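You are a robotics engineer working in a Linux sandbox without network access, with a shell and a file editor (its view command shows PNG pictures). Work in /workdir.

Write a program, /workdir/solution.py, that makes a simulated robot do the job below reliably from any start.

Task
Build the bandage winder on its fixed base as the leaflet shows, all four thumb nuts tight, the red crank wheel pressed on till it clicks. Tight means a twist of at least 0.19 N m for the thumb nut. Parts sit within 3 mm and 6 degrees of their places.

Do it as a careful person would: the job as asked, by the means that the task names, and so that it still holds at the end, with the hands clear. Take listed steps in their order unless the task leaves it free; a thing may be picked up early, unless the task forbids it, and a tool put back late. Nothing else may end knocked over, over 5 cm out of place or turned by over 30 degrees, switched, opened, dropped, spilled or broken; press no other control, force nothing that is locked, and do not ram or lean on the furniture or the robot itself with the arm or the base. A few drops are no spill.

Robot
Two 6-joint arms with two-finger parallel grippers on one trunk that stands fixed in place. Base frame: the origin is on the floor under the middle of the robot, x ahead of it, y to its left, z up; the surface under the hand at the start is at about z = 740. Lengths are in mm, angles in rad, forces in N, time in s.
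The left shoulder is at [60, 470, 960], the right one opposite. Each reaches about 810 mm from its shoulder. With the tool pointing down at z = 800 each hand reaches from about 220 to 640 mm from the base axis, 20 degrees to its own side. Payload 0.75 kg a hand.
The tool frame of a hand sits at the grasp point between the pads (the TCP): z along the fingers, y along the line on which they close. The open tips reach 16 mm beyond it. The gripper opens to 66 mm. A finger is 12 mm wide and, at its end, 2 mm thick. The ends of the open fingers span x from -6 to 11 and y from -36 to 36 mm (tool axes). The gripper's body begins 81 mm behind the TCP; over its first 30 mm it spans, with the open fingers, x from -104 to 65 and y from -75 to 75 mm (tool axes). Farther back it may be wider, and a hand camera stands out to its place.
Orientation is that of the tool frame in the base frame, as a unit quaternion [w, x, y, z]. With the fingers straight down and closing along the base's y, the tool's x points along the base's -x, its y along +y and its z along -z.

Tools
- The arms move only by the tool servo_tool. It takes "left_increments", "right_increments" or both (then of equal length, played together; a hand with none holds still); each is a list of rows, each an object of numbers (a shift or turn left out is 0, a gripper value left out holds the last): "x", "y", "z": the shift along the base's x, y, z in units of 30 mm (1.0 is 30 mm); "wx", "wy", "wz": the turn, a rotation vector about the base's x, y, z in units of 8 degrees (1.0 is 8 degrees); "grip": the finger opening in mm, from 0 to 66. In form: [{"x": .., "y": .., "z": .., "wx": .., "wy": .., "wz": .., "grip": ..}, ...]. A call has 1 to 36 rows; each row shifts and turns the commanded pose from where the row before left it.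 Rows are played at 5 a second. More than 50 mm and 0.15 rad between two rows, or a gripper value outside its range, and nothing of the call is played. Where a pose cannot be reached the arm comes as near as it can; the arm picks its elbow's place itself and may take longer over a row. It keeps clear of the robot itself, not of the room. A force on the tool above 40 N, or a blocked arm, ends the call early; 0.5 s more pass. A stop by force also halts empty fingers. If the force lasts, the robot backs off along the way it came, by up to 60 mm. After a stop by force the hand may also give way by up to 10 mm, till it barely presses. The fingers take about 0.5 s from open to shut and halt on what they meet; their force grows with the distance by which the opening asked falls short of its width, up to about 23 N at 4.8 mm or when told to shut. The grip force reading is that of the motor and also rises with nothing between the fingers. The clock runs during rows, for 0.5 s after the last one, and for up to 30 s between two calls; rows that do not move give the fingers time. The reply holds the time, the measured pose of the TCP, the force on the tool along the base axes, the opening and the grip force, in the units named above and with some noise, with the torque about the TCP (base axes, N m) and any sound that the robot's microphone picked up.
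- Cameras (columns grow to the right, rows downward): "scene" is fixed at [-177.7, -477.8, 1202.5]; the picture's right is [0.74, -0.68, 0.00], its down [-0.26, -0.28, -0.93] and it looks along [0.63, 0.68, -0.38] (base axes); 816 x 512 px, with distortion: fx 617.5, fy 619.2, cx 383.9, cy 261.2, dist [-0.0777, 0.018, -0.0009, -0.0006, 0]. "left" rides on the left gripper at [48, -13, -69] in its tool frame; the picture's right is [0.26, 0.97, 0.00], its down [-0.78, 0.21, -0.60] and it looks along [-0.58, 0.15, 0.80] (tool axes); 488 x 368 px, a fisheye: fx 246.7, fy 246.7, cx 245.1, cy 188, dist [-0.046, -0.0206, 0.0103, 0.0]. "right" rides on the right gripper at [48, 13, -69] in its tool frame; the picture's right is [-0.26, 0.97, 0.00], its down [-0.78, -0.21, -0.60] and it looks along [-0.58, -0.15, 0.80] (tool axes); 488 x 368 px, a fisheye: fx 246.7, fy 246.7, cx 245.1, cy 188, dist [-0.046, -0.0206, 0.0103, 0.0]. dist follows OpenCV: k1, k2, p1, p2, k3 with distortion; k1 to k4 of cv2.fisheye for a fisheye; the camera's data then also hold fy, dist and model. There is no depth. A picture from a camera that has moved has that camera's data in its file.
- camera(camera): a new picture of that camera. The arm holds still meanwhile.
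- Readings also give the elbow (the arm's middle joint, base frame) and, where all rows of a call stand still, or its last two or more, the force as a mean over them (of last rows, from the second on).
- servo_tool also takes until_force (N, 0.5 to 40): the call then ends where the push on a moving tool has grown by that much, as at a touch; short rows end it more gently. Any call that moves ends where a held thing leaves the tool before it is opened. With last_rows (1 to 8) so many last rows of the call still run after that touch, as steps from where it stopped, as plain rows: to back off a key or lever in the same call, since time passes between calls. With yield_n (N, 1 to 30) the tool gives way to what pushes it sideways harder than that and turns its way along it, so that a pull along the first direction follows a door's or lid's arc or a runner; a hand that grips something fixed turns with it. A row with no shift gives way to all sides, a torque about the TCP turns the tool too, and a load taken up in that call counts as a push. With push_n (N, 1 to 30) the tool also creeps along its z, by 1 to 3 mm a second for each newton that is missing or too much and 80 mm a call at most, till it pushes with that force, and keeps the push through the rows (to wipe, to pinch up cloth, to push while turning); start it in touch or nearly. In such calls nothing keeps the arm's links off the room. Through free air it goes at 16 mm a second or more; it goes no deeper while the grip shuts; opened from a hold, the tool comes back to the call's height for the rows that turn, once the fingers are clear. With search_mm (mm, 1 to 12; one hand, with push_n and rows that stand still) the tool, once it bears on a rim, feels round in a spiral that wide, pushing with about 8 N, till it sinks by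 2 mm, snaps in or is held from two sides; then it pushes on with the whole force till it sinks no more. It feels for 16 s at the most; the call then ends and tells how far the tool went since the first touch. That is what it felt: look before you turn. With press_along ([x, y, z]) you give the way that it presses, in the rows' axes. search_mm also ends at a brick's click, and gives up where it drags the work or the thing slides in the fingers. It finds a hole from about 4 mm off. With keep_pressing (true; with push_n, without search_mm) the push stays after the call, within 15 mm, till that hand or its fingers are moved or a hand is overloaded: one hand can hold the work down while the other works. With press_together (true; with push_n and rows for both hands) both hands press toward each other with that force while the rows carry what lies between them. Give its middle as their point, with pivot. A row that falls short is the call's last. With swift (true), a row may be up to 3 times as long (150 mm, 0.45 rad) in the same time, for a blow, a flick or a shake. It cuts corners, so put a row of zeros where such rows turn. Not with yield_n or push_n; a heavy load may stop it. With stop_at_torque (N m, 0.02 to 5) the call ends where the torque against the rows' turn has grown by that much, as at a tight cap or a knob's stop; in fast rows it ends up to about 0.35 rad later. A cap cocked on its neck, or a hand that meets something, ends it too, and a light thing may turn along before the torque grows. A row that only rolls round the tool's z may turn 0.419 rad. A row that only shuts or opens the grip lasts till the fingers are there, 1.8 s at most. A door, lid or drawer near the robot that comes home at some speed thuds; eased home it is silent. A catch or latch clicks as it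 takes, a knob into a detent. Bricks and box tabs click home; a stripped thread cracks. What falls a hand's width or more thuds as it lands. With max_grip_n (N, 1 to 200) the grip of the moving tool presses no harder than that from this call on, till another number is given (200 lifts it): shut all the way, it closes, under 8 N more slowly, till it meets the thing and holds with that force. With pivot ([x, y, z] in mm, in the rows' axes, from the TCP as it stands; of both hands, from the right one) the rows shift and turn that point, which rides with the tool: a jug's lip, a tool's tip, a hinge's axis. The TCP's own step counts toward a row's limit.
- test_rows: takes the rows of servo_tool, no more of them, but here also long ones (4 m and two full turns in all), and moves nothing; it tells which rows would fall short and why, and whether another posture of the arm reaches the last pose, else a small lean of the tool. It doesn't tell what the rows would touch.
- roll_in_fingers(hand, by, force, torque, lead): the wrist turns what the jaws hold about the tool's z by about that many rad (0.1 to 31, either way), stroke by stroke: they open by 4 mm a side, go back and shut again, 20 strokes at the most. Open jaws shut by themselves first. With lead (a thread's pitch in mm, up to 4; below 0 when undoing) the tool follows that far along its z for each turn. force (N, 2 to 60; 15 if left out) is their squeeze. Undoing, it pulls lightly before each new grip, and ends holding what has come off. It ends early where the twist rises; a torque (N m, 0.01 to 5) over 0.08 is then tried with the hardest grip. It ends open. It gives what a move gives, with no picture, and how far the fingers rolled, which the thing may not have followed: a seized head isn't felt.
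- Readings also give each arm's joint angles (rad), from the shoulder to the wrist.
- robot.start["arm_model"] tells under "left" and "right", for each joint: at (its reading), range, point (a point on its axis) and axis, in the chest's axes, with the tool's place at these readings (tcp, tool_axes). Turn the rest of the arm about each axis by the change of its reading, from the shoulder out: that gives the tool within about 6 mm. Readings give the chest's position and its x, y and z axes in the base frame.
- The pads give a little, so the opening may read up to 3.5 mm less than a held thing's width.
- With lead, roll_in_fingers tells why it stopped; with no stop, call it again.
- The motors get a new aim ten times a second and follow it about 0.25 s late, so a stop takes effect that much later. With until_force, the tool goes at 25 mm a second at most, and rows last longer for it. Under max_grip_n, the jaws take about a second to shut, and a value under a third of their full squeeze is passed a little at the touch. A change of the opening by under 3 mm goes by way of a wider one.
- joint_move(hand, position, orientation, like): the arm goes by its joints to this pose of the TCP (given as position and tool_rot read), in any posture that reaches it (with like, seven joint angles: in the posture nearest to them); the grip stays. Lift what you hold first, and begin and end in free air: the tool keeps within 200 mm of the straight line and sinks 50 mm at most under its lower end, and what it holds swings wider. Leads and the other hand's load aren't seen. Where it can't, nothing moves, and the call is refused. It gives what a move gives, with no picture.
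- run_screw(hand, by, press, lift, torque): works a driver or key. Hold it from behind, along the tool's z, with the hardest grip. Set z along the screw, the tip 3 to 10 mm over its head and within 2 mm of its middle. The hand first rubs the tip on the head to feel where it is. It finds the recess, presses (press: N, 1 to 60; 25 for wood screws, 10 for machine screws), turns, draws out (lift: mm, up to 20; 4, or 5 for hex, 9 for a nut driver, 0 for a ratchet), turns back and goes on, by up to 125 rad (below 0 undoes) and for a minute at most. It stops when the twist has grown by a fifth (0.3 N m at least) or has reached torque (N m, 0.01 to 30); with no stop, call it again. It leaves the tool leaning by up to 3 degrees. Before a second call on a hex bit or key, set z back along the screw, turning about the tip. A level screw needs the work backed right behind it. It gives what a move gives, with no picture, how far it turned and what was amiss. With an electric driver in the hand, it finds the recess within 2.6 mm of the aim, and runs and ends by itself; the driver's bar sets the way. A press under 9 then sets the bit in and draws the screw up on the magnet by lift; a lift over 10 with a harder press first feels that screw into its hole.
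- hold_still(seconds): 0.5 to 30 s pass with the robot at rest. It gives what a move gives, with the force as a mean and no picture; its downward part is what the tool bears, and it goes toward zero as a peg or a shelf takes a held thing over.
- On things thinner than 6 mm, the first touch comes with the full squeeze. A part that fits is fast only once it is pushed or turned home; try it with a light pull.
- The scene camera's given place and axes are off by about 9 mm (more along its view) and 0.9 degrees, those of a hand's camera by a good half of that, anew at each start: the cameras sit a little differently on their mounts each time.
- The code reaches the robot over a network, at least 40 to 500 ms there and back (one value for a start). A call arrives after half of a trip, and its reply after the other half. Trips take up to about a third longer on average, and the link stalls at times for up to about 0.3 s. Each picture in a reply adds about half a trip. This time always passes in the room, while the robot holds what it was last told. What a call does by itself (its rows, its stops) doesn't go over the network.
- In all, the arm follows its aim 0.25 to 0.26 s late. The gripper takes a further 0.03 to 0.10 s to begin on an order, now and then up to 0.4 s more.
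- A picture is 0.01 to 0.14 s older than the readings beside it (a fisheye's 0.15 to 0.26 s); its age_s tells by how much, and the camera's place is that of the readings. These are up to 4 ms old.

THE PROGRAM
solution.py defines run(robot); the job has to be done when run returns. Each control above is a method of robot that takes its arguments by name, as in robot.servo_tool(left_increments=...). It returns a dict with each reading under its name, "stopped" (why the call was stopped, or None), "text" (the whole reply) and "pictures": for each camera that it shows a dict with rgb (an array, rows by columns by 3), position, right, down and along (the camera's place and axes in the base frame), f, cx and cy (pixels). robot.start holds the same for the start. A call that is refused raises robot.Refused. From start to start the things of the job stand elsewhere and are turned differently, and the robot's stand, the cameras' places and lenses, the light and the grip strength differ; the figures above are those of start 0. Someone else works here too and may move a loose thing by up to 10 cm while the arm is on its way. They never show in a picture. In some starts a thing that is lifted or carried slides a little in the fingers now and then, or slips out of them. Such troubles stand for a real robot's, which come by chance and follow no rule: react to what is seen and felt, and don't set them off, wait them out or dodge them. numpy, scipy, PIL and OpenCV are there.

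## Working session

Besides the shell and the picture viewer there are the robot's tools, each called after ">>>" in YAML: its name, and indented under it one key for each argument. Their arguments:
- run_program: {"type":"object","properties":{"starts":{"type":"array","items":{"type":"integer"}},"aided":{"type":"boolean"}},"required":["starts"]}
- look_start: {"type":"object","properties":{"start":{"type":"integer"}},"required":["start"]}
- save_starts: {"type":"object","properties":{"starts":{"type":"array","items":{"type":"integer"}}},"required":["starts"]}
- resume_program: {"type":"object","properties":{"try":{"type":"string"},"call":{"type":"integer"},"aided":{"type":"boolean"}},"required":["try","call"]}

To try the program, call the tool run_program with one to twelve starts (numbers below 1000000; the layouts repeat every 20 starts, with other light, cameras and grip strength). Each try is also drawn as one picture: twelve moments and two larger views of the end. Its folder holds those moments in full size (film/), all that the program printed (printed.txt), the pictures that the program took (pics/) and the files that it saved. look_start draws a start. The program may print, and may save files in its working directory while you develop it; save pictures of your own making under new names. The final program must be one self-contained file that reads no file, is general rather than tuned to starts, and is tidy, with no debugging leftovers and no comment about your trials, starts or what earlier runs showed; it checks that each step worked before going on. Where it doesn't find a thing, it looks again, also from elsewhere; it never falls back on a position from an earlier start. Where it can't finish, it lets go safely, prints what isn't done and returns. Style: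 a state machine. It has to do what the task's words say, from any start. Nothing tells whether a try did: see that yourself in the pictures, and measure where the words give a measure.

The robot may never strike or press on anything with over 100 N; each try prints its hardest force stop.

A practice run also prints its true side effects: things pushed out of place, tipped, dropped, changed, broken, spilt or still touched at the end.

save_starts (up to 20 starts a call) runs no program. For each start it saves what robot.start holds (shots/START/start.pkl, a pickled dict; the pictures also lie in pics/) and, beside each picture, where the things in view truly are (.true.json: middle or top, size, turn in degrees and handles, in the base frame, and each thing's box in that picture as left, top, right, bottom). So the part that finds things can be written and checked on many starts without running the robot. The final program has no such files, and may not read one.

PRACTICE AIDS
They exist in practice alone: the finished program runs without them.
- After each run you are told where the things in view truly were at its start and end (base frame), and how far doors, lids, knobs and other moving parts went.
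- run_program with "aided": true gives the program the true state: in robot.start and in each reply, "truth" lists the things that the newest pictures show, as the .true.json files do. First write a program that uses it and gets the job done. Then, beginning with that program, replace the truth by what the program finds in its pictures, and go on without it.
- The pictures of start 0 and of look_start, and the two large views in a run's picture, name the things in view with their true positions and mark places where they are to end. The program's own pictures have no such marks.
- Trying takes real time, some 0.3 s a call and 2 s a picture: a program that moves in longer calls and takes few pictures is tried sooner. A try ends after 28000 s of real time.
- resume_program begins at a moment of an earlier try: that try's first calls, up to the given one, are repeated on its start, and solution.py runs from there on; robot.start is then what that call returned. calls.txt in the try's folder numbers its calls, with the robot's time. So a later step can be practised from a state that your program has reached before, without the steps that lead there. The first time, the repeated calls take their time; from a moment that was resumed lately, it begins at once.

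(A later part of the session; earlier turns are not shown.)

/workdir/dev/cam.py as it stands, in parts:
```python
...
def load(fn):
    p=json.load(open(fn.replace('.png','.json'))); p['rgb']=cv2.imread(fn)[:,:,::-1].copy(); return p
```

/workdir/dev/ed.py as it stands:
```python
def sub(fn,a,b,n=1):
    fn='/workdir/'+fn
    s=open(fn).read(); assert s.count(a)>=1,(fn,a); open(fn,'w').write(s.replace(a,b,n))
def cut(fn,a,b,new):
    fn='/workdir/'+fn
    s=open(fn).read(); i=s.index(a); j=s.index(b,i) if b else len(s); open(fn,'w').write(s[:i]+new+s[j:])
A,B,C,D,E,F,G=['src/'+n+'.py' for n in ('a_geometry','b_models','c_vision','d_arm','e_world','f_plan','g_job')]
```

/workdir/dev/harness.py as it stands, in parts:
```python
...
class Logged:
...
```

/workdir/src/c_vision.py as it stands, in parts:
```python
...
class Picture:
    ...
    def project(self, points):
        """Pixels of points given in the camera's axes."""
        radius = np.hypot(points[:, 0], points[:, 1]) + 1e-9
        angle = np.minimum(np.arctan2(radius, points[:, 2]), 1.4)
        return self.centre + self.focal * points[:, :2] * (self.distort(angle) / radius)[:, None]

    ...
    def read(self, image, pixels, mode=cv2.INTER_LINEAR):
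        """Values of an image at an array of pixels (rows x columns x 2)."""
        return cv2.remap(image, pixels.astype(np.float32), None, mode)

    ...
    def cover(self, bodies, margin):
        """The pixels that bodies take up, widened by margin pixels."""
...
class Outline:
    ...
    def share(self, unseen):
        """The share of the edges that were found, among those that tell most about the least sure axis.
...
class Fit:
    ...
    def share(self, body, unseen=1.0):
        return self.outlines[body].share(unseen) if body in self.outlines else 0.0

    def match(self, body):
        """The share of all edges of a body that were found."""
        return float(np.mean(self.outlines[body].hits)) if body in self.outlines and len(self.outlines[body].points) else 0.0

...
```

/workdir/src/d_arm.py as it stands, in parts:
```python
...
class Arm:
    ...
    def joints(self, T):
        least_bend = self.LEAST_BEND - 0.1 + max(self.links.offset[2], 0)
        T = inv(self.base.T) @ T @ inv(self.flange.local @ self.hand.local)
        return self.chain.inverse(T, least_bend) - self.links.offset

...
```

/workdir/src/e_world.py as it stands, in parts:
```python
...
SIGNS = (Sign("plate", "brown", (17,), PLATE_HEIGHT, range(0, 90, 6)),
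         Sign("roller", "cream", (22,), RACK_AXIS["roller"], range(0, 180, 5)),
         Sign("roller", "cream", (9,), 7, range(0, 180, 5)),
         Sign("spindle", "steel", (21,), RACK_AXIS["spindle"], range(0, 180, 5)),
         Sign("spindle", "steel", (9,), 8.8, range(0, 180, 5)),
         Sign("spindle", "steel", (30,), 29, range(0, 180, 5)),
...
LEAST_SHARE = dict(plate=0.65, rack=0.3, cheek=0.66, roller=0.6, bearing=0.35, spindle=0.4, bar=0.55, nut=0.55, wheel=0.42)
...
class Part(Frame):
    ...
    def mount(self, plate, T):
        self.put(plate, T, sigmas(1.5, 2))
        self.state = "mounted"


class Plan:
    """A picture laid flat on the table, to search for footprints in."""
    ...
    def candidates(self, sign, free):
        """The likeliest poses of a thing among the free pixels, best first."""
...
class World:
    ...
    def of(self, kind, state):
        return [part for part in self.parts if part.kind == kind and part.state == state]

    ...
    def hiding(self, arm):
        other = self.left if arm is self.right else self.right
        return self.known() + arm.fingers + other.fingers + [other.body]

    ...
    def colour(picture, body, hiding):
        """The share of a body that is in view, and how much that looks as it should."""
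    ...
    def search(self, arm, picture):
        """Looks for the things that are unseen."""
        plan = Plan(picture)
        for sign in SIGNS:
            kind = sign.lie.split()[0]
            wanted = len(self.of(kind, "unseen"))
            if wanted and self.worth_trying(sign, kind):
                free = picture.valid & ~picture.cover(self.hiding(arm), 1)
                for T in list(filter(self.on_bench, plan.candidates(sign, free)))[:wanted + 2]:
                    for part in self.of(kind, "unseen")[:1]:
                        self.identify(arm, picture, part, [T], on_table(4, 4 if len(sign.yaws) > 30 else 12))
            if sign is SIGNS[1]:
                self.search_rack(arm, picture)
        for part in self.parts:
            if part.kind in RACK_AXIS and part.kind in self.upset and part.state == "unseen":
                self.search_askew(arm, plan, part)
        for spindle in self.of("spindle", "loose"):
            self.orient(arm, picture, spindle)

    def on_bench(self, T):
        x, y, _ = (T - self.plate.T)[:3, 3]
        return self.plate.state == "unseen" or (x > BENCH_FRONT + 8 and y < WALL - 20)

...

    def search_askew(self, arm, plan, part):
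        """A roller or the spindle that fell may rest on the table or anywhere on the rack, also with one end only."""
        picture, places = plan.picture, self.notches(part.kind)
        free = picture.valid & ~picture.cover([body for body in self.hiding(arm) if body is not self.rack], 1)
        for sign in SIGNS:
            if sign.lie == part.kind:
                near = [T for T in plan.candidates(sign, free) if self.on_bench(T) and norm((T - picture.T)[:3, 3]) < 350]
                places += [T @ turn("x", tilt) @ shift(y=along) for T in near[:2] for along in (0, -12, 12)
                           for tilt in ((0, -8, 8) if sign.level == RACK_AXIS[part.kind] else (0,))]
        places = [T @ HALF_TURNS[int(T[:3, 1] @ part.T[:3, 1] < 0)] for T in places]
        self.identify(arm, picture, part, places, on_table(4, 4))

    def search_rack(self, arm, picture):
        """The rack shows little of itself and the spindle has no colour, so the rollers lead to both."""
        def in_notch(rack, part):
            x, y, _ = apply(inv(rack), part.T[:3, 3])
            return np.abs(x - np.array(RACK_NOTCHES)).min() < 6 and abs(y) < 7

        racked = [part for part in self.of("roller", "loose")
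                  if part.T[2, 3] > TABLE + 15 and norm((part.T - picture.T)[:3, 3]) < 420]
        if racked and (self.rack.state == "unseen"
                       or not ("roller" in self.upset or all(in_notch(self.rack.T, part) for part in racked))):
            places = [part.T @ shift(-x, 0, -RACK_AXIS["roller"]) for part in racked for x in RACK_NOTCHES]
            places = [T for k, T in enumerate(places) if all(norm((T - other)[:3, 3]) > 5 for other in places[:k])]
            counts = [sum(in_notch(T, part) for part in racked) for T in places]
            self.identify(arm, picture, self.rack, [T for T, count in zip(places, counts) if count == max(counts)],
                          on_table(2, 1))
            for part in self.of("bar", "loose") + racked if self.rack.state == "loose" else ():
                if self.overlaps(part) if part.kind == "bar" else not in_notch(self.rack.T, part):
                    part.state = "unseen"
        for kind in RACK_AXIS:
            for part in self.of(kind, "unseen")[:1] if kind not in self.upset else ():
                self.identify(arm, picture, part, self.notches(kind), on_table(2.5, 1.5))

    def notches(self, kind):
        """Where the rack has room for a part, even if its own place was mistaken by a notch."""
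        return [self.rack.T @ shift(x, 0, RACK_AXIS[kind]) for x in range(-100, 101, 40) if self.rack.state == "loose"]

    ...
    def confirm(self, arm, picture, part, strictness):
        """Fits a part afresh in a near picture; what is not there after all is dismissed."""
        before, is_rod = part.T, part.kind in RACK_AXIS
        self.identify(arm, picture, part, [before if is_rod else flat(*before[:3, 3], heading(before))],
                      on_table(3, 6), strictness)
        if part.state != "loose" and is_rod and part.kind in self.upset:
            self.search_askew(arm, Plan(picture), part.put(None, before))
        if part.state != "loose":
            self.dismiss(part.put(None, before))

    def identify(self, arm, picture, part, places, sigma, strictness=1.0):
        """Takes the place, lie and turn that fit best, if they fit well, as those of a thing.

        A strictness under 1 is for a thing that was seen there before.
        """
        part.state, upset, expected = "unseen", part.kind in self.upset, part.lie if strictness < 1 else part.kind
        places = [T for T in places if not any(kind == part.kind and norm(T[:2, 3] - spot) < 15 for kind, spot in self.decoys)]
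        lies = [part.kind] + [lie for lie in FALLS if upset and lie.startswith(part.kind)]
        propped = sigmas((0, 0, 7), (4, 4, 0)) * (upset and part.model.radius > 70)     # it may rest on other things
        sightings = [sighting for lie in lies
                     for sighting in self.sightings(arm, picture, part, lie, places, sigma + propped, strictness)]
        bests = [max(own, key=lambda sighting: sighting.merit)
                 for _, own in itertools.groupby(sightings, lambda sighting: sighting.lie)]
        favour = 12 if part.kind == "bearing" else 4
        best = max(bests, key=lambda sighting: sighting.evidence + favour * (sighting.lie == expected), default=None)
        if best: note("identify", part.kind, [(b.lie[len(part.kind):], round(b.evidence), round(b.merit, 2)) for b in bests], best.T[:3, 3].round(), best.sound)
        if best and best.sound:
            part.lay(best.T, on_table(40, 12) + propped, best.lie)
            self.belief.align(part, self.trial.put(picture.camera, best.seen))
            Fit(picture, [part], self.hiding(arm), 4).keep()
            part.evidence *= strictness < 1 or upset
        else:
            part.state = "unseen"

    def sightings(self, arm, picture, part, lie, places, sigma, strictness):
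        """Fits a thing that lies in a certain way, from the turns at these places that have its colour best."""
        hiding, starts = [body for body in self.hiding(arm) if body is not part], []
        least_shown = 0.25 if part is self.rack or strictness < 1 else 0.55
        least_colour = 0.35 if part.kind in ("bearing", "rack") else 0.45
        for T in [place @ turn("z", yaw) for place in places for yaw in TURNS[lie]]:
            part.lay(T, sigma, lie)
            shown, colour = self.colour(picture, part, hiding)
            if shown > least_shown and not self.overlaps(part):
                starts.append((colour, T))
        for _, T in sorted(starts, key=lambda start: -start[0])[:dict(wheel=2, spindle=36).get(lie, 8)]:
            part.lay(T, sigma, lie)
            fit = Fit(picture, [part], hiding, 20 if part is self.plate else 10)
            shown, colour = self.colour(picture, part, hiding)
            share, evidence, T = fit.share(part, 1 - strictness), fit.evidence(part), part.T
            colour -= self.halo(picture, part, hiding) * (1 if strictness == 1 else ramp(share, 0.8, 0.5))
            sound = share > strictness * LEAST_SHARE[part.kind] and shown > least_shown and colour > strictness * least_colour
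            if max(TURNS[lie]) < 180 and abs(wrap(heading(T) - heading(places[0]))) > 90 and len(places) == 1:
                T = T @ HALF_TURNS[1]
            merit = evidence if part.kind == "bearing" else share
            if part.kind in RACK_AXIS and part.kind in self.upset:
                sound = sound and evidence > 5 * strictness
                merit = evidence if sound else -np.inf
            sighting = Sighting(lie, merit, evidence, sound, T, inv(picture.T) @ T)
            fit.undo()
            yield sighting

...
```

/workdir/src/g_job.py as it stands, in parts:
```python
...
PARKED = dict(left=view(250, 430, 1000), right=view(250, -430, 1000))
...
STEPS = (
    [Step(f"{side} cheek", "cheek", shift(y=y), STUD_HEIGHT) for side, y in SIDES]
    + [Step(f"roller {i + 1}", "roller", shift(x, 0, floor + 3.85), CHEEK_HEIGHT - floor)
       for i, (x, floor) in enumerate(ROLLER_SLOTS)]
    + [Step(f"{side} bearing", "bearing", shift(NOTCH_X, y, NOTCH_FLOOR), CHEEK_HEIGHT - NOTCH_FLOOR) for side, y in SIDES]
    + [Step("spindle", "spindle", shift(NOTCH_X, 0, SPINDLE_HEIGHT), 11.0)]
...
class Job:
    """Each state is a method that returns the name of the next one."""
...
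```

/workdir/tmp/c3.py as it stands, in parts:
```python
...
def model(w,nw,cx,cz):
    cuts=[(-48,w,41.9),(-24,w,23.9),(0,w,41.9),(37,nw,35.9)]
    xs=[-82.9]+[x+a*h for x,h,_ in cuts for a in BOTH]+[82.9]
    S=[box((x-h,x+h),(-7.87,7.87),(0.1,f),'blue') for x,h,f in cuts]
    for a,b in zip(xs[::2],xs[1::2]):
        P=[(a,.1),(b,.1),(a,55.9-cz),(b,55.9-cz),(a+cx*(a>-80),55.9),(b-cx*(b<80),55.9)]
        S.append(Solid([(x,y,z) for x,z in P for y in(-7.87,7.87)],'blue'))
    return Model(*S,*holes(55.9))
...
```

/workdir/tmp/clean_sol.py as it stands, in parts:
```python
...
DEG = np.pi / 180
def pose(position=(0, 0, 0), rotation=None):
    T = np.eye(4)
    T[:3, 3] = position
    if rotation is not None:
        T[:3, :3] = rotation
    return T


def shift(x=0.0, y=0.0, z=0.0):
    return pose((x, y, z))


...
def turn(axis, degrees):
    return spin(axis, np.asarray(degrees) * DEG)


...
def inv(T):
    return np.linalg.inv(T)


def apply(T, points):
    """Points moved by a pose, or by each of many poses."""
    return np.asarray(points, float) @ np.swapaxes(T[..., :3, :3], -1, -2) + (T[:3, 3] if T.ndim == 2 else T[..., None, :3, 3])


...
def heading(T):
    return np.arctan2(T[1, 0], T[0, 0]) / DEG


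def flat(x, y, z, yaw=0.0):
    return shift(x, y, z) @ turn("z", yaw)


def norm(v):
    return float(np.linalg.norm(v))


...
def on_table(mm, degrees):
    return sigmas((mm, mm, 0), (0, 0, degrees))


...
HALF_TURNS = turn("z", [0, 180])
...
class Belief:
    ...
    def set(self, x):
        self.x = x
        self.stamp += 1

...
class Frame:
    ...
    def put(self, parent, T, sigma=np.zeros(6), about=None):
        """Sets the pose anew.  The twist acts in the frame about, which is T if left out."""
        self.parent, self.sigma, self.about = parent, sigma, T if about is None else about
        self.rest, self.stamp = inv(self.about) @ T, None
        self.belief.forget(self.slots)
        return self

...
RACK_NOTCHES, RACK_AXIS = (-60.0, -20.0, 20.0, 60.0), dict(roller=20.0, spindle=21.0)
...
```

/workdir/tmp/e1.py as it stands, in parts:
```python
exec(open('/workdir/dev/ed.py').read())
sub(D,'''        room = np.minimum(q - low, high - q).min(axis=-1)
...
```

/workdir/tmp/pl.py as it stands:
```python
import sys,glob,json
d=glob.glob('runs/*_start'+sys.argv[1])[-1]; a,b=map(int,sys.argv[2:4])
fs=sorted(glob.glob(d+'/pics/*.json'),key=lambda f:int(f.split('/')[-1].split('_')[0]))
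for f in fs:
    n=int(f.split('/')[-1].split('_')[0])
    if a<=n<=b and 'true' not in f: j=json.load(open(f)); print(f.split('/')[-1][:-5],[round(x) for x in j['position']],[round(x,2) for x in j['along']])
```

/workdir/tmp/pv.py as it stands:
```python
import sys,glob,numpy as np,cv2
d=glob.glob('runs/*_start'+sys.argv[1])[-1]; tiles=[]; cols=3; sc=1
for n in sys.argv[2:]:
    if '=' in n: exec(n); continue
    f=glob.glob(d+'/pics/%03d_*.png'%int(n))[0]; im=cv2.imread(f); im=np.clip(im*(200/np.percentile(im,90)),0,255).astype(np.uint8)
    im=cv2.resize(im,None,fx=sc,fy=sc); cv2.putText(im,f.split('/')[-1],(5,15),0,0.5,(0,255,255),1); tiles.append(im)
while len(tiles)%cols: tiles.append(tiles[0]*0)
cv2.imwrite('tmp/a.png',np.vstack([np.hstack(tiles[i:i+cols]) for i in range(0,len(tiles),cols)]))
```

View /workdir/tmp/a.png

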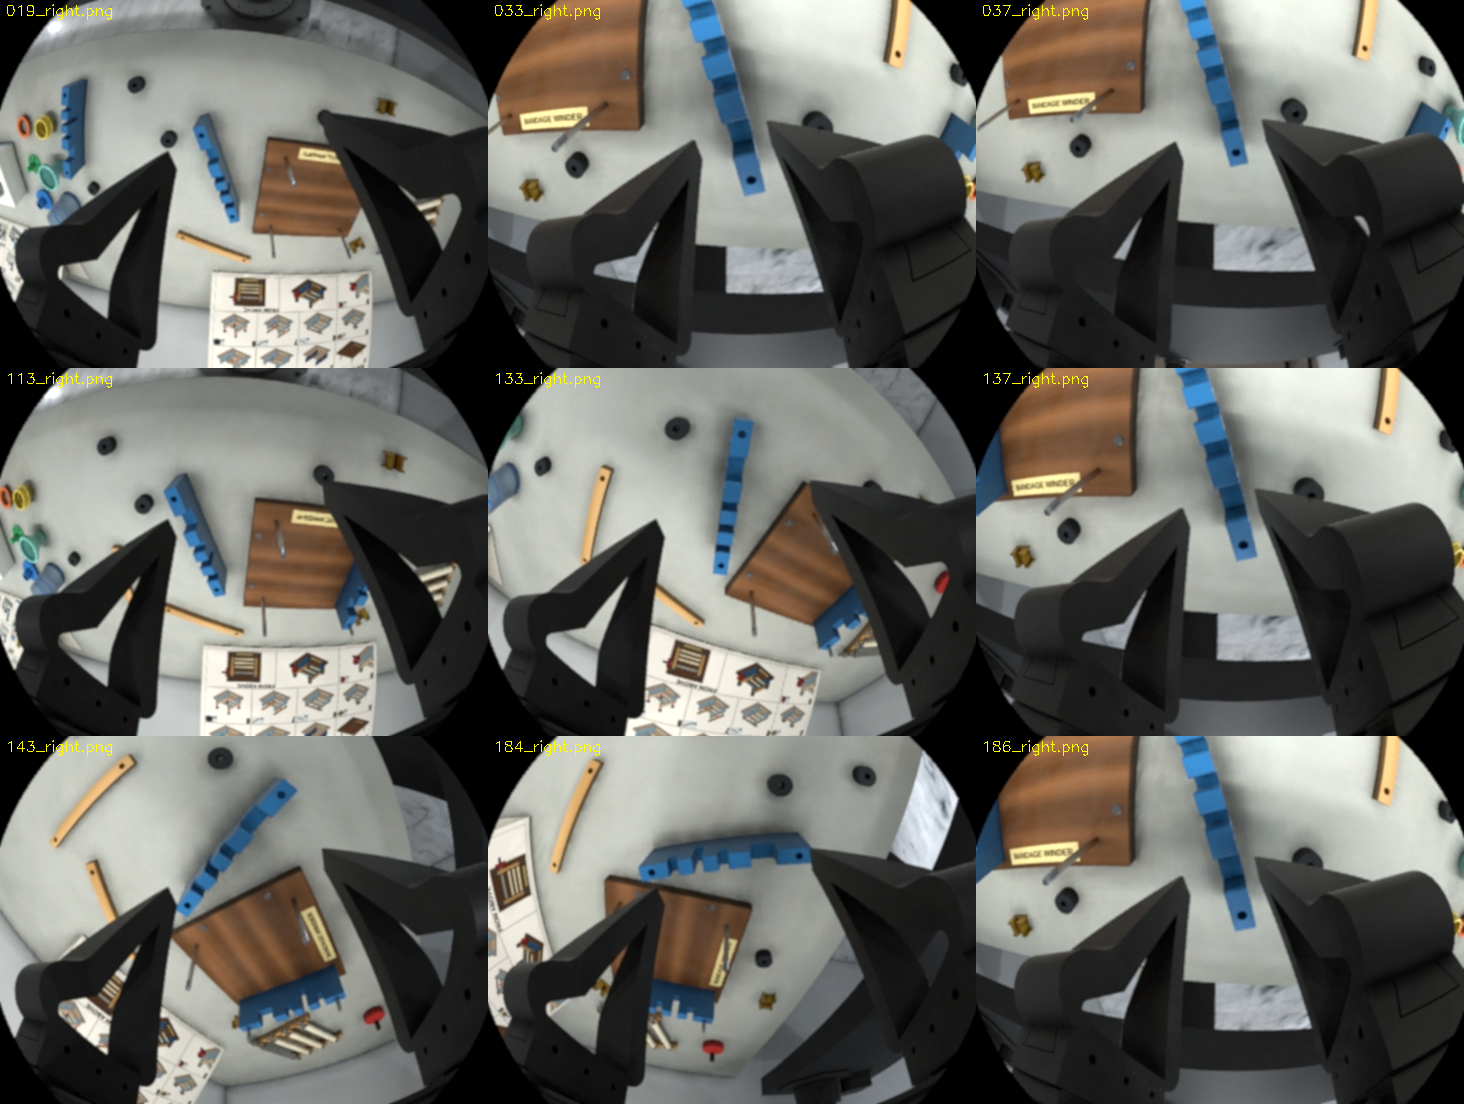

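```bash
cd /workdir && cat > tmp/rp.py <<'E'
import sys,glob,json,pickle,os
from PIL import Image
_LIVE=False; VERBOSE=False
exec(''.join(open(f).read() for f in sorted(glob.glob(os.environ.get('SRC','/workdir/src')+'/*.py')))+open('/workdir/dev/harness.py').read())
class Rp:
    Refused=KeyError
    def __init__(s,n):
        s.d=sorted(glob.glob(f'/workdir/runs/*_start{n}'))[0]; s.start=pickle.load(open(f'/workdir/shots/{n}/start.pkl','rb')); s.given={}
        s.job=Job(s); s.w=s.job.world
        for a in s.w.arms: s.given[a.side]=inv(a.reading)@s.cam(s.start['pictures'][a.side])
    def cam(s,j): return pose(j['position'],Rotation.from_matrix(np.array([j['right'],j['down'],j['along']]).T).as_matrix())
    def at(s,n,width=66):
        f=glob.glob(s.d+'/pics/%03d_*.png'%n)[0]; side=f.split('_')[-1][:-4]; j=json.load(open(f[:-3]+'json')); j['rgb']=np.array(Image.open(f).convert('RGB'))
        T=s.cam(j)@inv(s.given[side]); x,y,z,w=Rotation.from_matrix(T[:3,:3]).as_quat(); arm=getattr(s.w,side)
        arm.read({side+'_position':T[:3,3],side+'_tool_rot':[w,x,y,z],side+'_gripper_width':width,side+'_ft_torque':[0,0,0]})
        o=s.w.left if side=='right' else s.w.right; o.links.q=o.joints(PARKED[o.side]); s.w.belief.set(s.w.belief.x)
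        s.pic={side:j}; Logged.count=n; return arm
    def camera(s,camera): return {'pictures':s.pic}
    def look(s,n,width=66,search=True):
        if VERBOSE: print('--- picture',n)
        s.arm=s.at(n,width); return s.w.look(s.arm,search)
    def survey(s):
        fs=sorted(int(f.split('/')[-1][:3]) for f in glob.glob(s.d+'/pics/0[0-3]*.png'))
        for n in [n for n in fs if n][:10]: s.look(n)
def overlay(fit,bodies=None,sc=2):
    im=cv2.resize(np.clip(fit.picture.rgb[...,::-1]*180,0,255).astype(np.uint8),None,fx=sc,fy=sc)
    for b,o in fit.outlines.items():
        if bodies is None or b in bodies:
            px=fit.picture.project(apply(inv(fit.picture.T)@b.T,o.points))
            for p,h in zip(px,o.hits): cv2.circle(im,tuple(np.rint((p+.5)*sc).astype(int).tolist()),1,(0,255,0) if h else (0,0,255),-1)
    return im
E
cat > tmp/r66.py <<'E'
exec(open('/workdir/tmp/rp.py').read())
r=Rp(66); r.survey(); w=r.w
for p in w.parts: print(p.kind,p.state,p.T[:3,3],round(heading(p.T)))
VERBOSE=True
part=min(w.of('cheek','loose'),key=lambda p:norm(p.T[:2,3]-(446,-46)))
fit=r.look(33,29.8,False); print(fit.match(part),fit.share(part),fit.share(part,.3),fit.match(w.plate),w.colour(fit.picture,part,w.hiding(r.arm)))
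cv2.imwrite('tmp/a.png',overlay(fit,sc=3))
w.confirm(r.arm,fit.picture,part,0.7); print(part.state)
E
OMP_NUM_THREADS=1 python tmp/r66.py
```

```text
plate loose [489.86 122.85 758.  ] 0
rack loose [546.93 407.71 740.  ] 17
cheek loose [446.67 -44.55 740.  ] -159
cheek loose [ 387.36 -301.54  740.  ] -12
roller loose [489.49 389.51 760.  ] 18
roller loose [527.93 401.67 760.  ] 18
roller loose [566.19 413.78 760.  ] 18
bearing loose [308.75 205.26 740.  ] -86
bearing loose [616.98 266.03 740.  ] -46
spindle loose [603.92 425.71 761.  ] 17
bar loose [ 569.44 -190.46  740.  ] -1
bar unseen [648. -50. 740.] 65
nut loose [ 322.31 -179.76  740.  ] 0
nut loose [351.54 105.68 740.  ] 0
nut loose [ 410.24 -127.94  740.  ] 1
nut loose [ 519.33 -297.17  740.  ] -1
wheel loose [363.63 426.96 740.  ] 96
--- picture 33
0.7802197802197802 0.41387947068431175 0.40817713931282584 0.748898678414097 (np.float64(0.8294573643410853), np.float32(0.9114212))
identify cheek [('', 60, 0.4)] [446. -44. 740.] False
unseen
```

View /workdir/tmp/a.png

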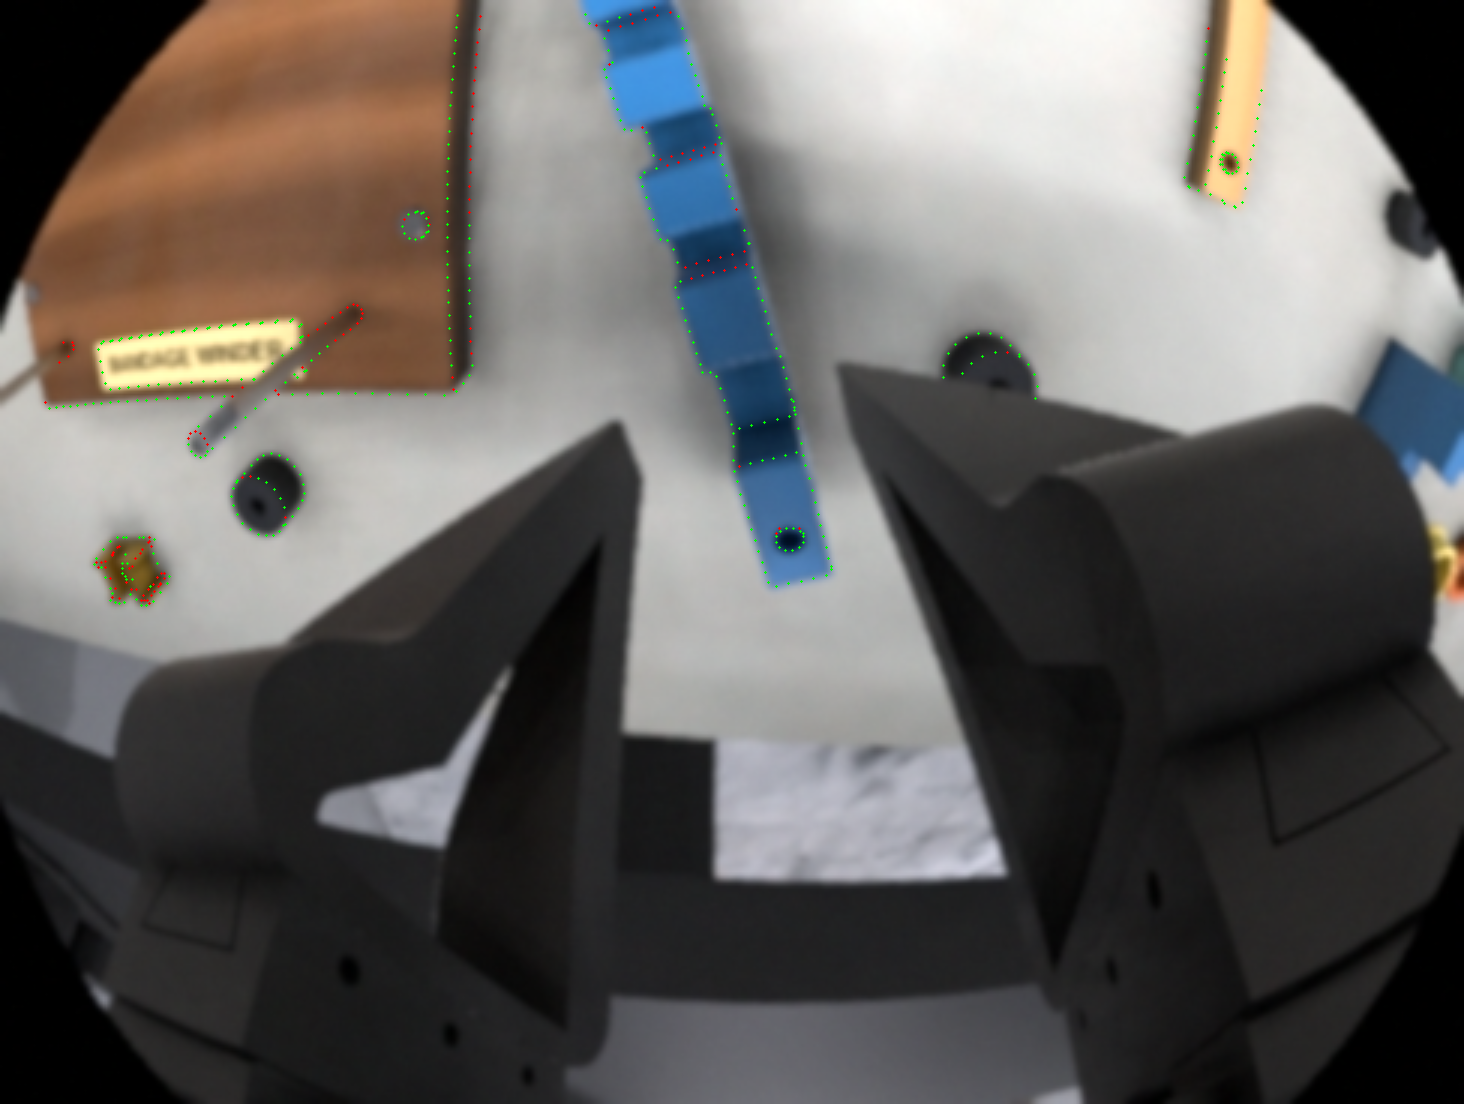

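```bash
cd /workdir && for r in 019_start28 020_start48; do grep -A22 "STATE fetch" runs/$r/notes.txt | cut -c1-200 | head -24; done; cat > tmp/r68.py <<'E'
exec(open('/workdir/tmp/rp.py').read())
r=Rp(68); r.survey(); w=r.w
part=min(w.of('bar','loose'),key=lambda p:norm(p.T[:2,3]-(687,126)))
r.look(34,50); r.look(36,50); part.state='unseen'; w.upset.add('bar')
VERBOSE=True
def show(): print('   =>',part.state,part.lie,part.T[:3,3],round(heading(part.T)),'tilt',np.arcsin(part.T[2,:2])/DEG)
r.look(49,40); show()
VERBOSE=False
for s in STEPS[:9]:
    p=[p for p in w.parts if p.kind==s.kind and p.state!='mounted' and p is not part][0]; p.mount(w.plate,s.seat)
VERBOSE=True; ims=[]
for n in (373,375,377,380,382,412,415,418,421,424,426,428,459,462,464):
    part.state='unseen'; t=_time.time(); f=r.look(n,{415:30,418:36}.get(n,66)); show(); print('   took',round(_time.time()-t,1))
    if n in (373,421,426):
        pl=Plan(f.picture); free=f.picture.valid&~f.picture.cover([b for b in w.hiding(r.arm) if b is not part],1)
        print('   cands',[(T[:2,3],heading(T)) for s in SIGNS if s.lie=='bar' for T in pl.candidates(s,free)])
E
OMP_NUM_THREADS=1 python tmp/r68.py
```

```text
[24] STATE fetch left cheek 66 23
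[24] route bar 7.22 left False True [674.08 192.94 755.45] [ 0.41 -0.42 -0.81] -8.0 26.33
[25] STATE pick left cheek 74 26
[27] anchor 0.61 0.53 0.65 False
[27] identify bar [('', 79, 0.99)] [684. 122. 740.] True
[27] orient -2.0 28.85
[27]   seen loose bar [0.64 2.04 0.   0.   0.   0.02]
[29]   near 0.99 [ 0.25 -0.27 -4.97 -0.03 -0.26  0.17]
[33]   at [-0.46  0.21 -1.78  0.19  0.24 -0.38]
[34]   width 15.4 29.8
[35] STATE stop_over left cheek 95 28
[35] stopover 0.63 [380.  170.  739.9] 30.0 False
[37] load [0.47 0.85] [-0.24 -0.54  4.58  0.34 -2.9  -0.4 ]
[37]   look 0.87 0.75 14.7 
[39]   down [-0.58  0.1   1.24  0.13  0.16 -0.25]
[42] orient 11.9 40.75
[42] STATE choose left cheek 112 31
[42] route cheek 2.93 right False False [494.7  -92.99 794.51] [ 0.17  0.04 -0.98] 0.0 15.8
[43] STATE pick left cheek 120 32
[45] identify cheek [('', 107, 0.85)] [504. -91. 740.] True
[45]   seen loose cheek [-0.24  0.05  0.    0.    0.   -0.02]
[47]   near 0.92 [ 1.    1.27  1.3   0.15 -0.17  0.  ]
[49]   at [-0.24  1.39  1.05  0.08 -0.12  0.08]
--- picture 49
identify bar [('', 21, 0.31), (' on its side', 1, 0.0)] [718. 191. 742.] False
orient 1.9 30.65
   => unseen bar on its side [718. 192. 740.] 125 tilt [0. 0.]
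--- picture 373
identify bar [('', 36, 0.2), (' on its side', -2, 0.0)] [721. 193. 744.] False
   => unseen bar on its side [722. 194. 740.] 120 tilt [0. 0.]
   took 0.5
   cands [(array([722., 194.]), np.float64(119.99999999999999))]
--- picture 375
identify bar [('', 32, 0.16), (' on its side', -5, 0.0)] [726. 186. 741.] False
   => unseen bar on its side [728. 184. 740.] 120 tilt [0. 0.]
   took 0.3
--- picture 377
identify bar [('', 19, 0.2), (' on its side', -16, 0.0)] [723. 187. 740.] False
   => unseen bar on its side [724. 186. 740.] 120 tilt [0. 0.]
   took 0.5
--- picture 380
   => unseen bar on its side [724. 186. 740.] 120 tilt [0. 0.]
   took 0.5
--- picture 382
identify bar [('', 14, 0.17), (' on its side', 0, 0.17)] [702. 234. 741.] False
   => unseen bar on its side [702. 234. 740.] 115 tilt [0. 0.]
   took 0.8
--- picture 412
identify bar [('', 30, 0.18), (' on its side', -1, 0.0)] [725. 190. 742.] False
   => unseen bar on its side [726. 190. 740.] 120 tilt [0. 0.]
   took 0.5
--- picture 415
identify bar [('', 9, 0.41), (' on its side', 9, 0.0)] [720. 194. 739.] False
   => unseen bar on its side [720. 194. 740.] 120 tilt [0. 0.]
   took 0.3
--- picture 418
identify bar [('', -11, 0.0), (' on its side', 4, 0.0)] [731. 174. 738.] False
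   => unseen bar on its side [730. 174. 740.] 120 tilt [0. 0.]
   took 0.3
--- picture 421
identify bar [('', 8, 0.0), (' on its side', -2, 0.0)] [722. 180. 744.] False
   => unseen bar on its side [722. 180. 740.] 125 tilt [0. 0.]
   took 0.5
   cands [(array([722., 180.]), np.float64(125.00000000000001))]
--- picture 424
identify bar [('', 11, 0.0), (' on its side', -3, 0.0)] [724. 182. 743.] False
   => unseen bar on its side [724. 182. 740.] 125 tilt [0. 0.]
   took 0.7
--- picture 426
identify bar [('', -6, 0.0), (' on its side', -6, 0.0)] [727. 176. 742.] False
   => unseen bar on its side [728. 176. 740.] 125 tilt [0. 0.]
   took 0.4
   cands [(array([728., 176.]), np.float64(125.00000000000001))]
--- picture 428
   => unseen bar on its side [728. 176. 740.] 125 tilt [0. 0.]
   took 0.4
--- picture 459
identify bar [('', 2, 0.0), (' on its side', -4, 0.0)] [724. 176. 743.] False
   => unseen bar on its side [724. 176. 740.] 125 tilt [0. 0.]
   took 0.4
--- picture 462
identify bar [('', 22, 0.28), (' on its side', -1, 0.0)] [720. 186. 739.] False
   => unseen bar on its side [722. 184. 740.] 125 tilt [0. 0.]
   took 0.7
--- picture 464
identify bar [('', -1, 0.16), (' on its side', -8, 0.27)] [734. 165. 743.] False
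   => unseen bar on its side [734. 166. 740.] 125 tilt [0. 0.]
   took 0.4
```

```bash
cd /workdir && python tmp/pl.py 68 105 292 | paste - - ; grep -h -B3 -A6 "left the tool" runs/02[0-2]*/notes.txt runs/019*/notes.txt | cut -c1-150 | grep "TROUBLE\|STATE" | head -40
```

```text
108_right [486, -127, 882] [0.87, -0.39, -0.3]	110_right [501, -131, 839] [0.87, -0.38, -0.3]
117_right [442, 9, 938] [0.94, -0.13, -0.3]	119_right [442, 6, 923] [0.95, -0.12, -0.3]
122_right [441, 7, 907] [0.94, -0.13, -0.3]	125_right [441, 6, 895] [0.94, -0.13, -0.3]
130_right [442, 7, 836] [0.94, -0.14, -0.31]	134_right [424, 9, 880] [0.94, -0.14, -0.31]
138_left [429, 372, 912] [0.11, -0.45, -0.88]	140_left [431, 379, 866] [0.11, -0.45, -0.88]
148_left [491, 38, 942] [0.06, 0.4, -0.91]	150_left [499, 38, 912] [0.06, 0.41, -0.91]
154_left [505, 38, 898] [0.07, 0.41, -0.91]	158_left [508, 37, 873] [0.06, 0.41, -0.91]
161_left [504, 41, 919] [0.06, 0.41, -0.91]	165_left [473, 390, 906] [0.09, -0.6, -0.8]
167_left [472, 390, 863] [0.09, -0.6, -0.8]	175_left [474, 22, 933] [0.04, 0.56, -0.83]
177_left [478, 22, 907] [0.04, 0.56, -0.83]	180_left [484, 23, 890] [0.04, 0.56, -0.82]
182_left [485, 21, 883] [0.04, 0.56, -0.83]	185_left [481, 21, 931] [0.04, 0.56, -0.83]
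189_left [511, 365, 912] [0.11, -0.46, -0.88]	191_left [508, 368, 868] [0.11, -0.46, -0.88]
199_left [518, 36, 940] [0.06, 0.41, -0.91]	201_left [526, 36, 913] [0.06, 0.42, -0.91]
204_left [530, 37, 896] [0.06, 0.42, -0.9]	206_left [532, 36, 890] [0.06, 0.42, -0.9]
209_left [527, 39, 936] [0.07, 0.42, -0.91]	212_left [374, 223, 876] [-0.33, 0.74, -0.59]
214_left [374, 230, 831] [-0.36, 0.73, -0.58]	220_left [505, 123, 920] [0.83, 0.13, -0.54]
222_left [505, 124, 888] [0.83, 0.13, -0.54]	226_left [505, 125, 873] [0.84, 0.13, -0.53]
228_left [505, 126, 859] [0.84, 0.13, -0.53]	231_left [496, 125, 908] [0.84, 0.13, -0.53]
233_left [424, 446, 901] [0.6, 0.16, -0.79]	235_left [425, 446, 854] [0.59, 0.16, -0.79]
244_left [432, 446, 904] [0.61, 0.16, -0.77]	246_left [451, 448, 905] [0.46, 0.16, -0.87]
248_left [444, 446, 859] [0.46, 0.15, -0.87]	257_left [451, 417, 1015] [0.49, 0.12, -0.86]
259_left [422, 526, 904] [0.01, -0.6, -0.8]	261_left [422, 524, 856] [0.02, -0.61, -0.8]
269_left [292, 54, 851] [0.44, -0.45, -0.78]	274_left [290, 50, 876] [0.44, -0.45, -0.78]
278_right [378, -91, 848] [-0.29, 0.95, -0.11]	280_right [371, -76, 803] [-0.29, 0.95, -0.12]
288_right [480, 8, 894] [0.97, -0.14, -0.21]	290_right [482, 6, 861] [0.97, -0.14, -0.21]
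[147] TROUBLE the left arm stopped in row 8 (left hand): the held thing left the tool; the commanded pose is now the measured one
[147] STATE recover roller 2 388 72
[150] STATE choose roller 2 392 76
[150] STATE pick roller 2 392 77
[127] TROUBLE the left arm stopped in row 8 (left hand): the held thing left the tool; the commanded pose is now the measured one
[127] STATE recover right cheek 335 80
[130] STATE choose right cheek 339 83
[130] STATE search right cheek 339 83
[131] TROUBLE the left arm stopped in row 8 (left hand): the held thing left the tool; the commanded pose is now the measured one
[131] STATE recover roller 1 325 71
[134] STATE choose roller 1 329 75
[134] STATE pick roller 1 329 77
[169] TROUBLE the left arm stopped in row 8 (left hand): the held thing left the tool; the commanded pose is now the measured one
[169] STATE recover roller 2 428 107
[172] STATE choose roller 2 432 111
[172] STATE pick roller 2 432 112
[32] TROUBLE the right arm stopped in row 8 (right hand): the held thing left the tool; the commanded pose is now the measured one
[32] STATE recover left cheek 118 58
[35] STATE choose left cheek 122 60
[35] STATE pick left cheek 122 62
[110] TROUBLE the left arm stopped in row 8 (left hand): the held thing left the tool; the commanded pose is now the measured one
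[110] STATE recover roller 2 320 106
[113] STATE choose roller 2 324 109
[113] STATE pick roller 2 324 112
[142] STATE carry roller 3 396 131
[143] TROUBLE the left arm stopped in row 8 (left hand): the held thing left the tool; the commanded pose is now the measured one
[143] STATE recover roller 3 399 131
[146] STATE choose roller 3 402 135
[146] STATE pick roller 3 402 136
[119] STATE carry roller 1 387 128
[120] TROUBLE the left arm stopped in row 1 (left hand): the held thing left the tool; the commanded pose is now the measured one
[120] STATE recover roller 1 388 128
[123] STATE choose roller 1 392 132
[123] STATE pick roller 1 392 135
```

```bash
cd /workdir && python tmp/pv.py 68 233 235 244 246 248 257 259 261 269
```

```text
(no output)
```

View /workdir/tmp/a.png

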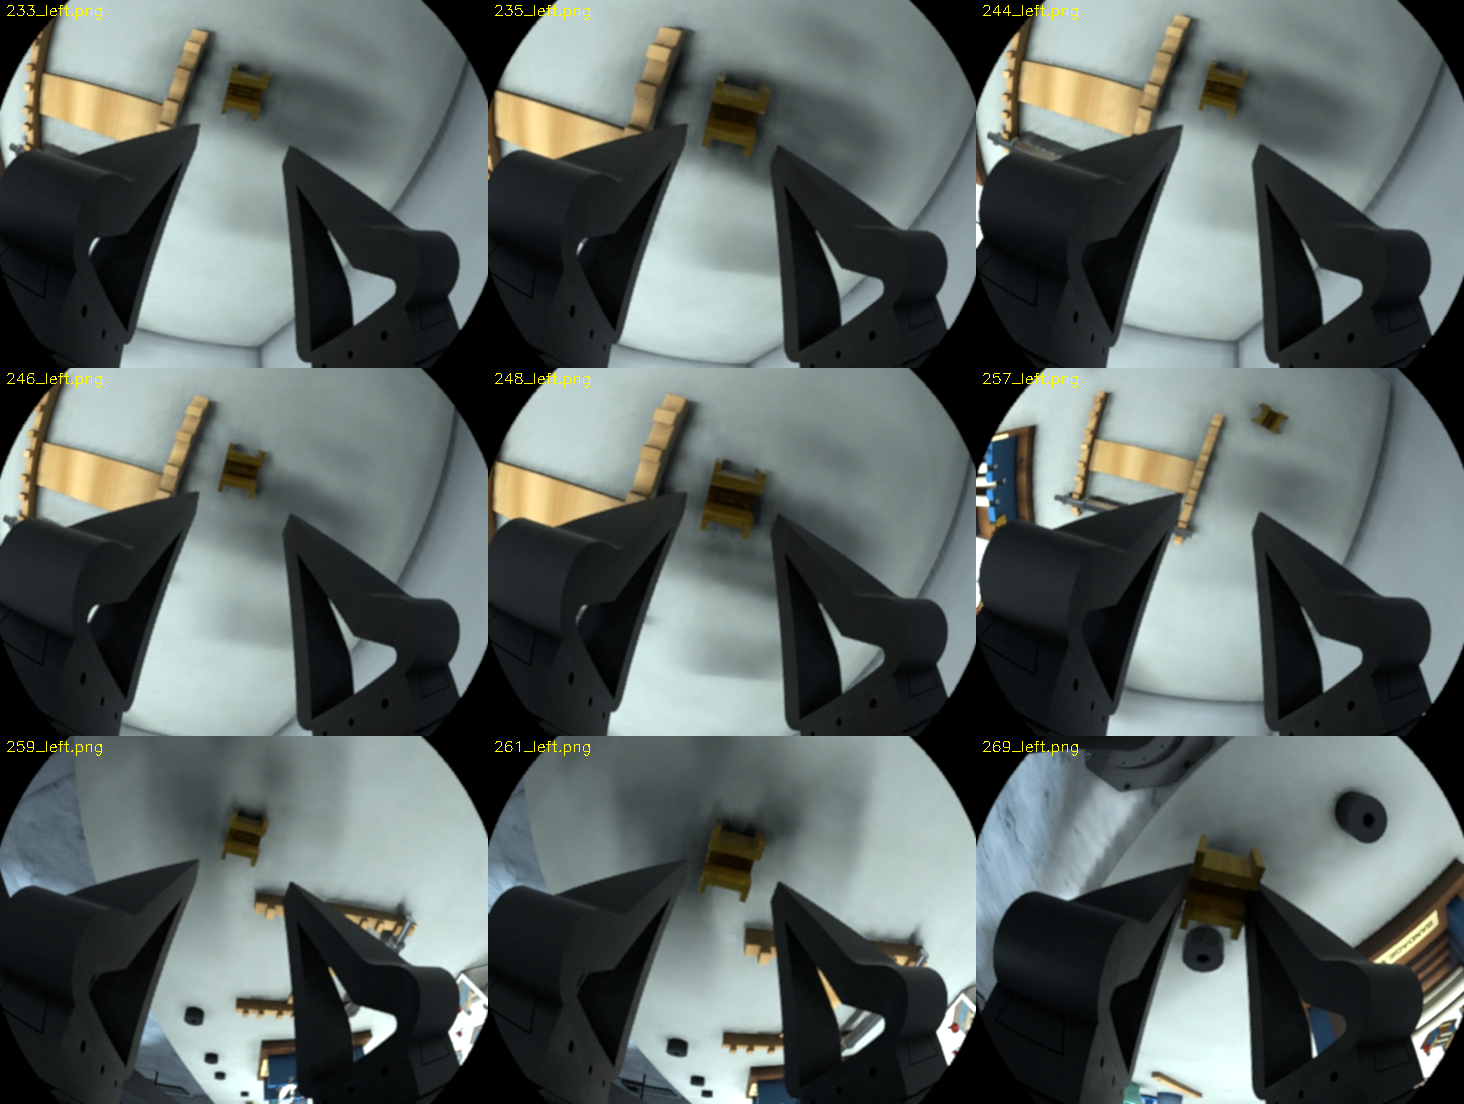

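```bash
cd /workdir && python - <<'E'
exec(open('/workdir/dev/ed.py').read())
sub(E,'''            if part.kind in RACK_AXIS and part.kind in self.upset and part.state == "unseen":
                self.search_askew''','''            if part.state == "unseen" and self.may_lean(part):
                self.search_askew''')
cut(E,'    def search_askew(self','    def search_rack(','''    def may_lean(self, part):
        """A long part that fell may rest on other things, also with one end only."""
        return part.kind in self.upset and part.model.radius > 70

    def search_askew(self, arm, plan, part):
        """Tries the ways in which a long part may lean; a roller or the spindle may also lie anywhere on the rack."""
        picture, is_rod = plan.picture, part.kind in RACK_AXIS
        places = self.notches(part.kind) if is_rod else []
        free = picture.valid & ~picture.cover([body for body in self.hiding(arm) if not (is_rod and body is self.rack)], 1)
        for sign in [sign for sign in SIGNS if sign.lie.startswith(part.kind)]:
            for T in [T for T in plan.candidates(sign, free) if self.on_bench(T) and norm((T - picture.T)[:3, 3]) < 350][:2]:
                if is_rod:
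                    places += [T @ turn("x", tilt) @ shift(y=along) for along in (0, -12, 12)
                               for tilt in ((0, -8, 8) if sign.level == RACK_AXIS[part.kind] else (0,))]
                else:
                    sight = (picture.T - T)[:3, 3] / (picture.T - T)[2, 3]
                    places += [shift(*sight * 1.4 * tilt) @ T @ turn("y", -end * tilt) @ shift(x=end * along)
                               for tilt in (5, 9) for end in BOTH for along in (0, 12, 24)]
        places = [T @ HALF_TURNS[int(T[:3, 1] @ part.T[:3, 1] < 0)] for T in places]
        self.identify(arm, picture, part, places, on_table(4, 4))

''')
cut(E,'        before, is_rod = part.T','        if part.state != "loose":\n            self.dismiss','''        before, level = part.T, flat(*part.T[:3, 3], heading(part.T))
        places = [before] if part.kind in RACK_AXIS else [level, before] if self.may_lean(part) else [level]
        self.identify(arm, picture, part, places, on_table(3, 6), strictness)
        if part.state != "loose" and self.may_lean(part):
            self.search_askew(arm, Plan(picture), part.put(None, before))
''')
sub(E,'''(4, 4, 0)) * (upset and part.model.radius > 70)     # it may rest on other things''','''(4, 4, 0)) * self.may_lean(part)''')
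sub(E,'''        least_colour = 0.35''','''        least_share = LEAST_SHARE[part.kind] if strictness == 1 else strictness * min(LEAST_SHARE[part.kind], 0.5)
        least_colour = 0.35''')
sub(E,'sound = share > strictness * LEAST_SHARE[part.kind] and','sound = share > least_share and')
E
OMP_NUM_THREADS=1 python tmp/r66.py | tail -3; OMP_NUM_THREADS=1 python tmp/r68.py | grep -v cands
```

```text
0.7802197802197802 0.41387947068431175 0.40817713931282584 0.748898678414097 (np.float64(0.8294573643410853), np.float32(0.9114212))
identify cheek [('', 60, 0.4)] [446. -44. 740.] True
loose
--- picture 49
identify bar [('', 21, 0.31), (' on its side', 1, 0.0)] [718. 191. 742.] False
identify bar [('', 60, 0.97), (' on its side', 12, 0.56)] [708. 202. 750.] True
orient 2.9 31.65
   => loose bar [707.09 202.74 751.01] 125 tilt [ 5.3  -0.03]
--- picture 373
identify bar [('', 36, 0.2), (' on its side', -1, 0.0)] [721. 193. 744.] False
identify bar [('', 81, 0.95), (' on its side', 24, 0.62)] [709. 203. 750.] True
   => loose bar [706.99 202.65 751.55] 124 tilt [ 6.51 -2.07]
   took 1.3
--- picture 375
identify bar [('', 32, 0.16), (' on its side', -6, 0.0)] [726. 186. 741.] False
identify bar [('', 87, 0.97), (' on its side', 30, 0.64)] [706. 203. 753.] True
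   => loose bar [706.72 202.35 752.36] 125 tilt [ 7.22 -2.07]
   took 1.0
--- picture 377
identify bar [('', 18, 0.22), (' on its side', -17, 0.0)] [722. 187. 740.] False
identify bar [('', 81, 0.84), (' on its side', 19, 0.57)] [710. 199. 751.] True
   => loose bar [705.6  201.81 753.57] 125 tilt [ 8.12 -1.16]
   took 1.3
--- picture 380
   => unseen bar [705.6  201.81 753.53] 125 tilt [ 8.1  -1.17]
   took 0.5
--- picture 382
identify bar [('', 14, 0.17), (' on its side', 0, 0.17)] [702. 234. 741.] False
   => unseen bar on its side [702. 234. 740.] 115 tilt [0. 0.]
   took 0.8
--- picture 412
identify bar [('', 29, 0.11), (' on its side', 3, 0.0)] [723. 193. 743.] False
identify bar [('', 72, 0.92), (' on its side', 23, 0.63)] [711. 204. 748.] True
   => loose bar [709.73 203.03 749.22] 123 tilt [ 5.98 -2.49]
   took 1.4
--- picture 415
identify bar [('', 10, 0.38), (' on its side', 3, 0.0)] [720. 195. 739.] False
identify bar [('', 56, 0.87), (' on its side', 3, 0.46)] [710. 200. 752.] True
   => loose bar [705.92 201.43 752.86] 125 tilt [ 8.06 -0.59]
   took 1.2
--- picture 418
identify bar [('', -10, 0.0), (' on its side', 3, 0.0)] [731. 174. 738.] False
identify bar [('', 58, 0.89), (' on its side', -1, 0.4)] [709. 200. 752.] True
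   => loose bar [706.06 201.66 752.7 ] 125 tilt [ 8.23 -1.07]
   took 1.1
--- picture 421
identify bar [('', 25, 0.3), (' on its side', 0, 0.0)] [714. 191. 745.] False
identify bar [('', 66, 0.98), (' on its side', 8, 0.51)] [706. 203. 756.] True
   => loose bar [706.02 202.46 756.04] 126 tilt [10.14 -0.16]
   took 1.4
--- picture 424
identify bar [('', 10, 0.0), (' on its side', -3, 0.0)] [724. 182. 743.] False
identify bar [('', 47, 0.95), (' on its side', 6, 0.51)] [708. 202. 749.] True
   => loose bar [707.54 201.81 748.81] 126 tilt [ 7.79 -0.81]
   took 1.5
--- picture 426
identify bar [('', -5, 0.0), (' on its side', -6, 0.0)] [727. 175. 742.] False
identify bar [('', 53, 0.92), (' on its side', 6, 0.51)] [708. 201. 751.] True
   => loose bar [705.89 202.09 752.13] 126 tilt [ 8.13 -0.66]
   took 1.1
--- picture 428
   => unseen bar [705.85 202.09 752.11] 126 tilt [ 8.13 -0.65]
   took 0.4
--- picture 459
identify bar [('', 2, 0.0), (' on its side', -4, 0.0)] [724. 176. 743.] False
identify bar [('', 61, 0.98), (' on its side', 0, 0.43)] [707. 200. 751.] True
   => loose bar [705.29 202.79 753.8 ] 126 tilt [8.36 0.17]
   took 1.1
--- picture 462
identify bar [('', 22, 0.28), (' on its side', 0, 0.0)] [720. 186. 739.] False
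identify bar [('', 62, 0.94), (' on its side', 8, 0.51)] [706. 204. 750.] True
   => loose bar [705.72 202.75 750.68] 126 tilt [ 6.85 -0.27]
   took 1.4
--- picture 464
identify bar [('', 0, 0.16), (' on its side', -8, 0.27)] [734. 165. 743.] False
identify bar [('', 32, 0.83), (' on its side', 2, 0.45)] [708. 199. 754.] True
   => loose bar [707.34 198.6  753.77] 125 tilt [4.62 0.84]
   took 1.1
```

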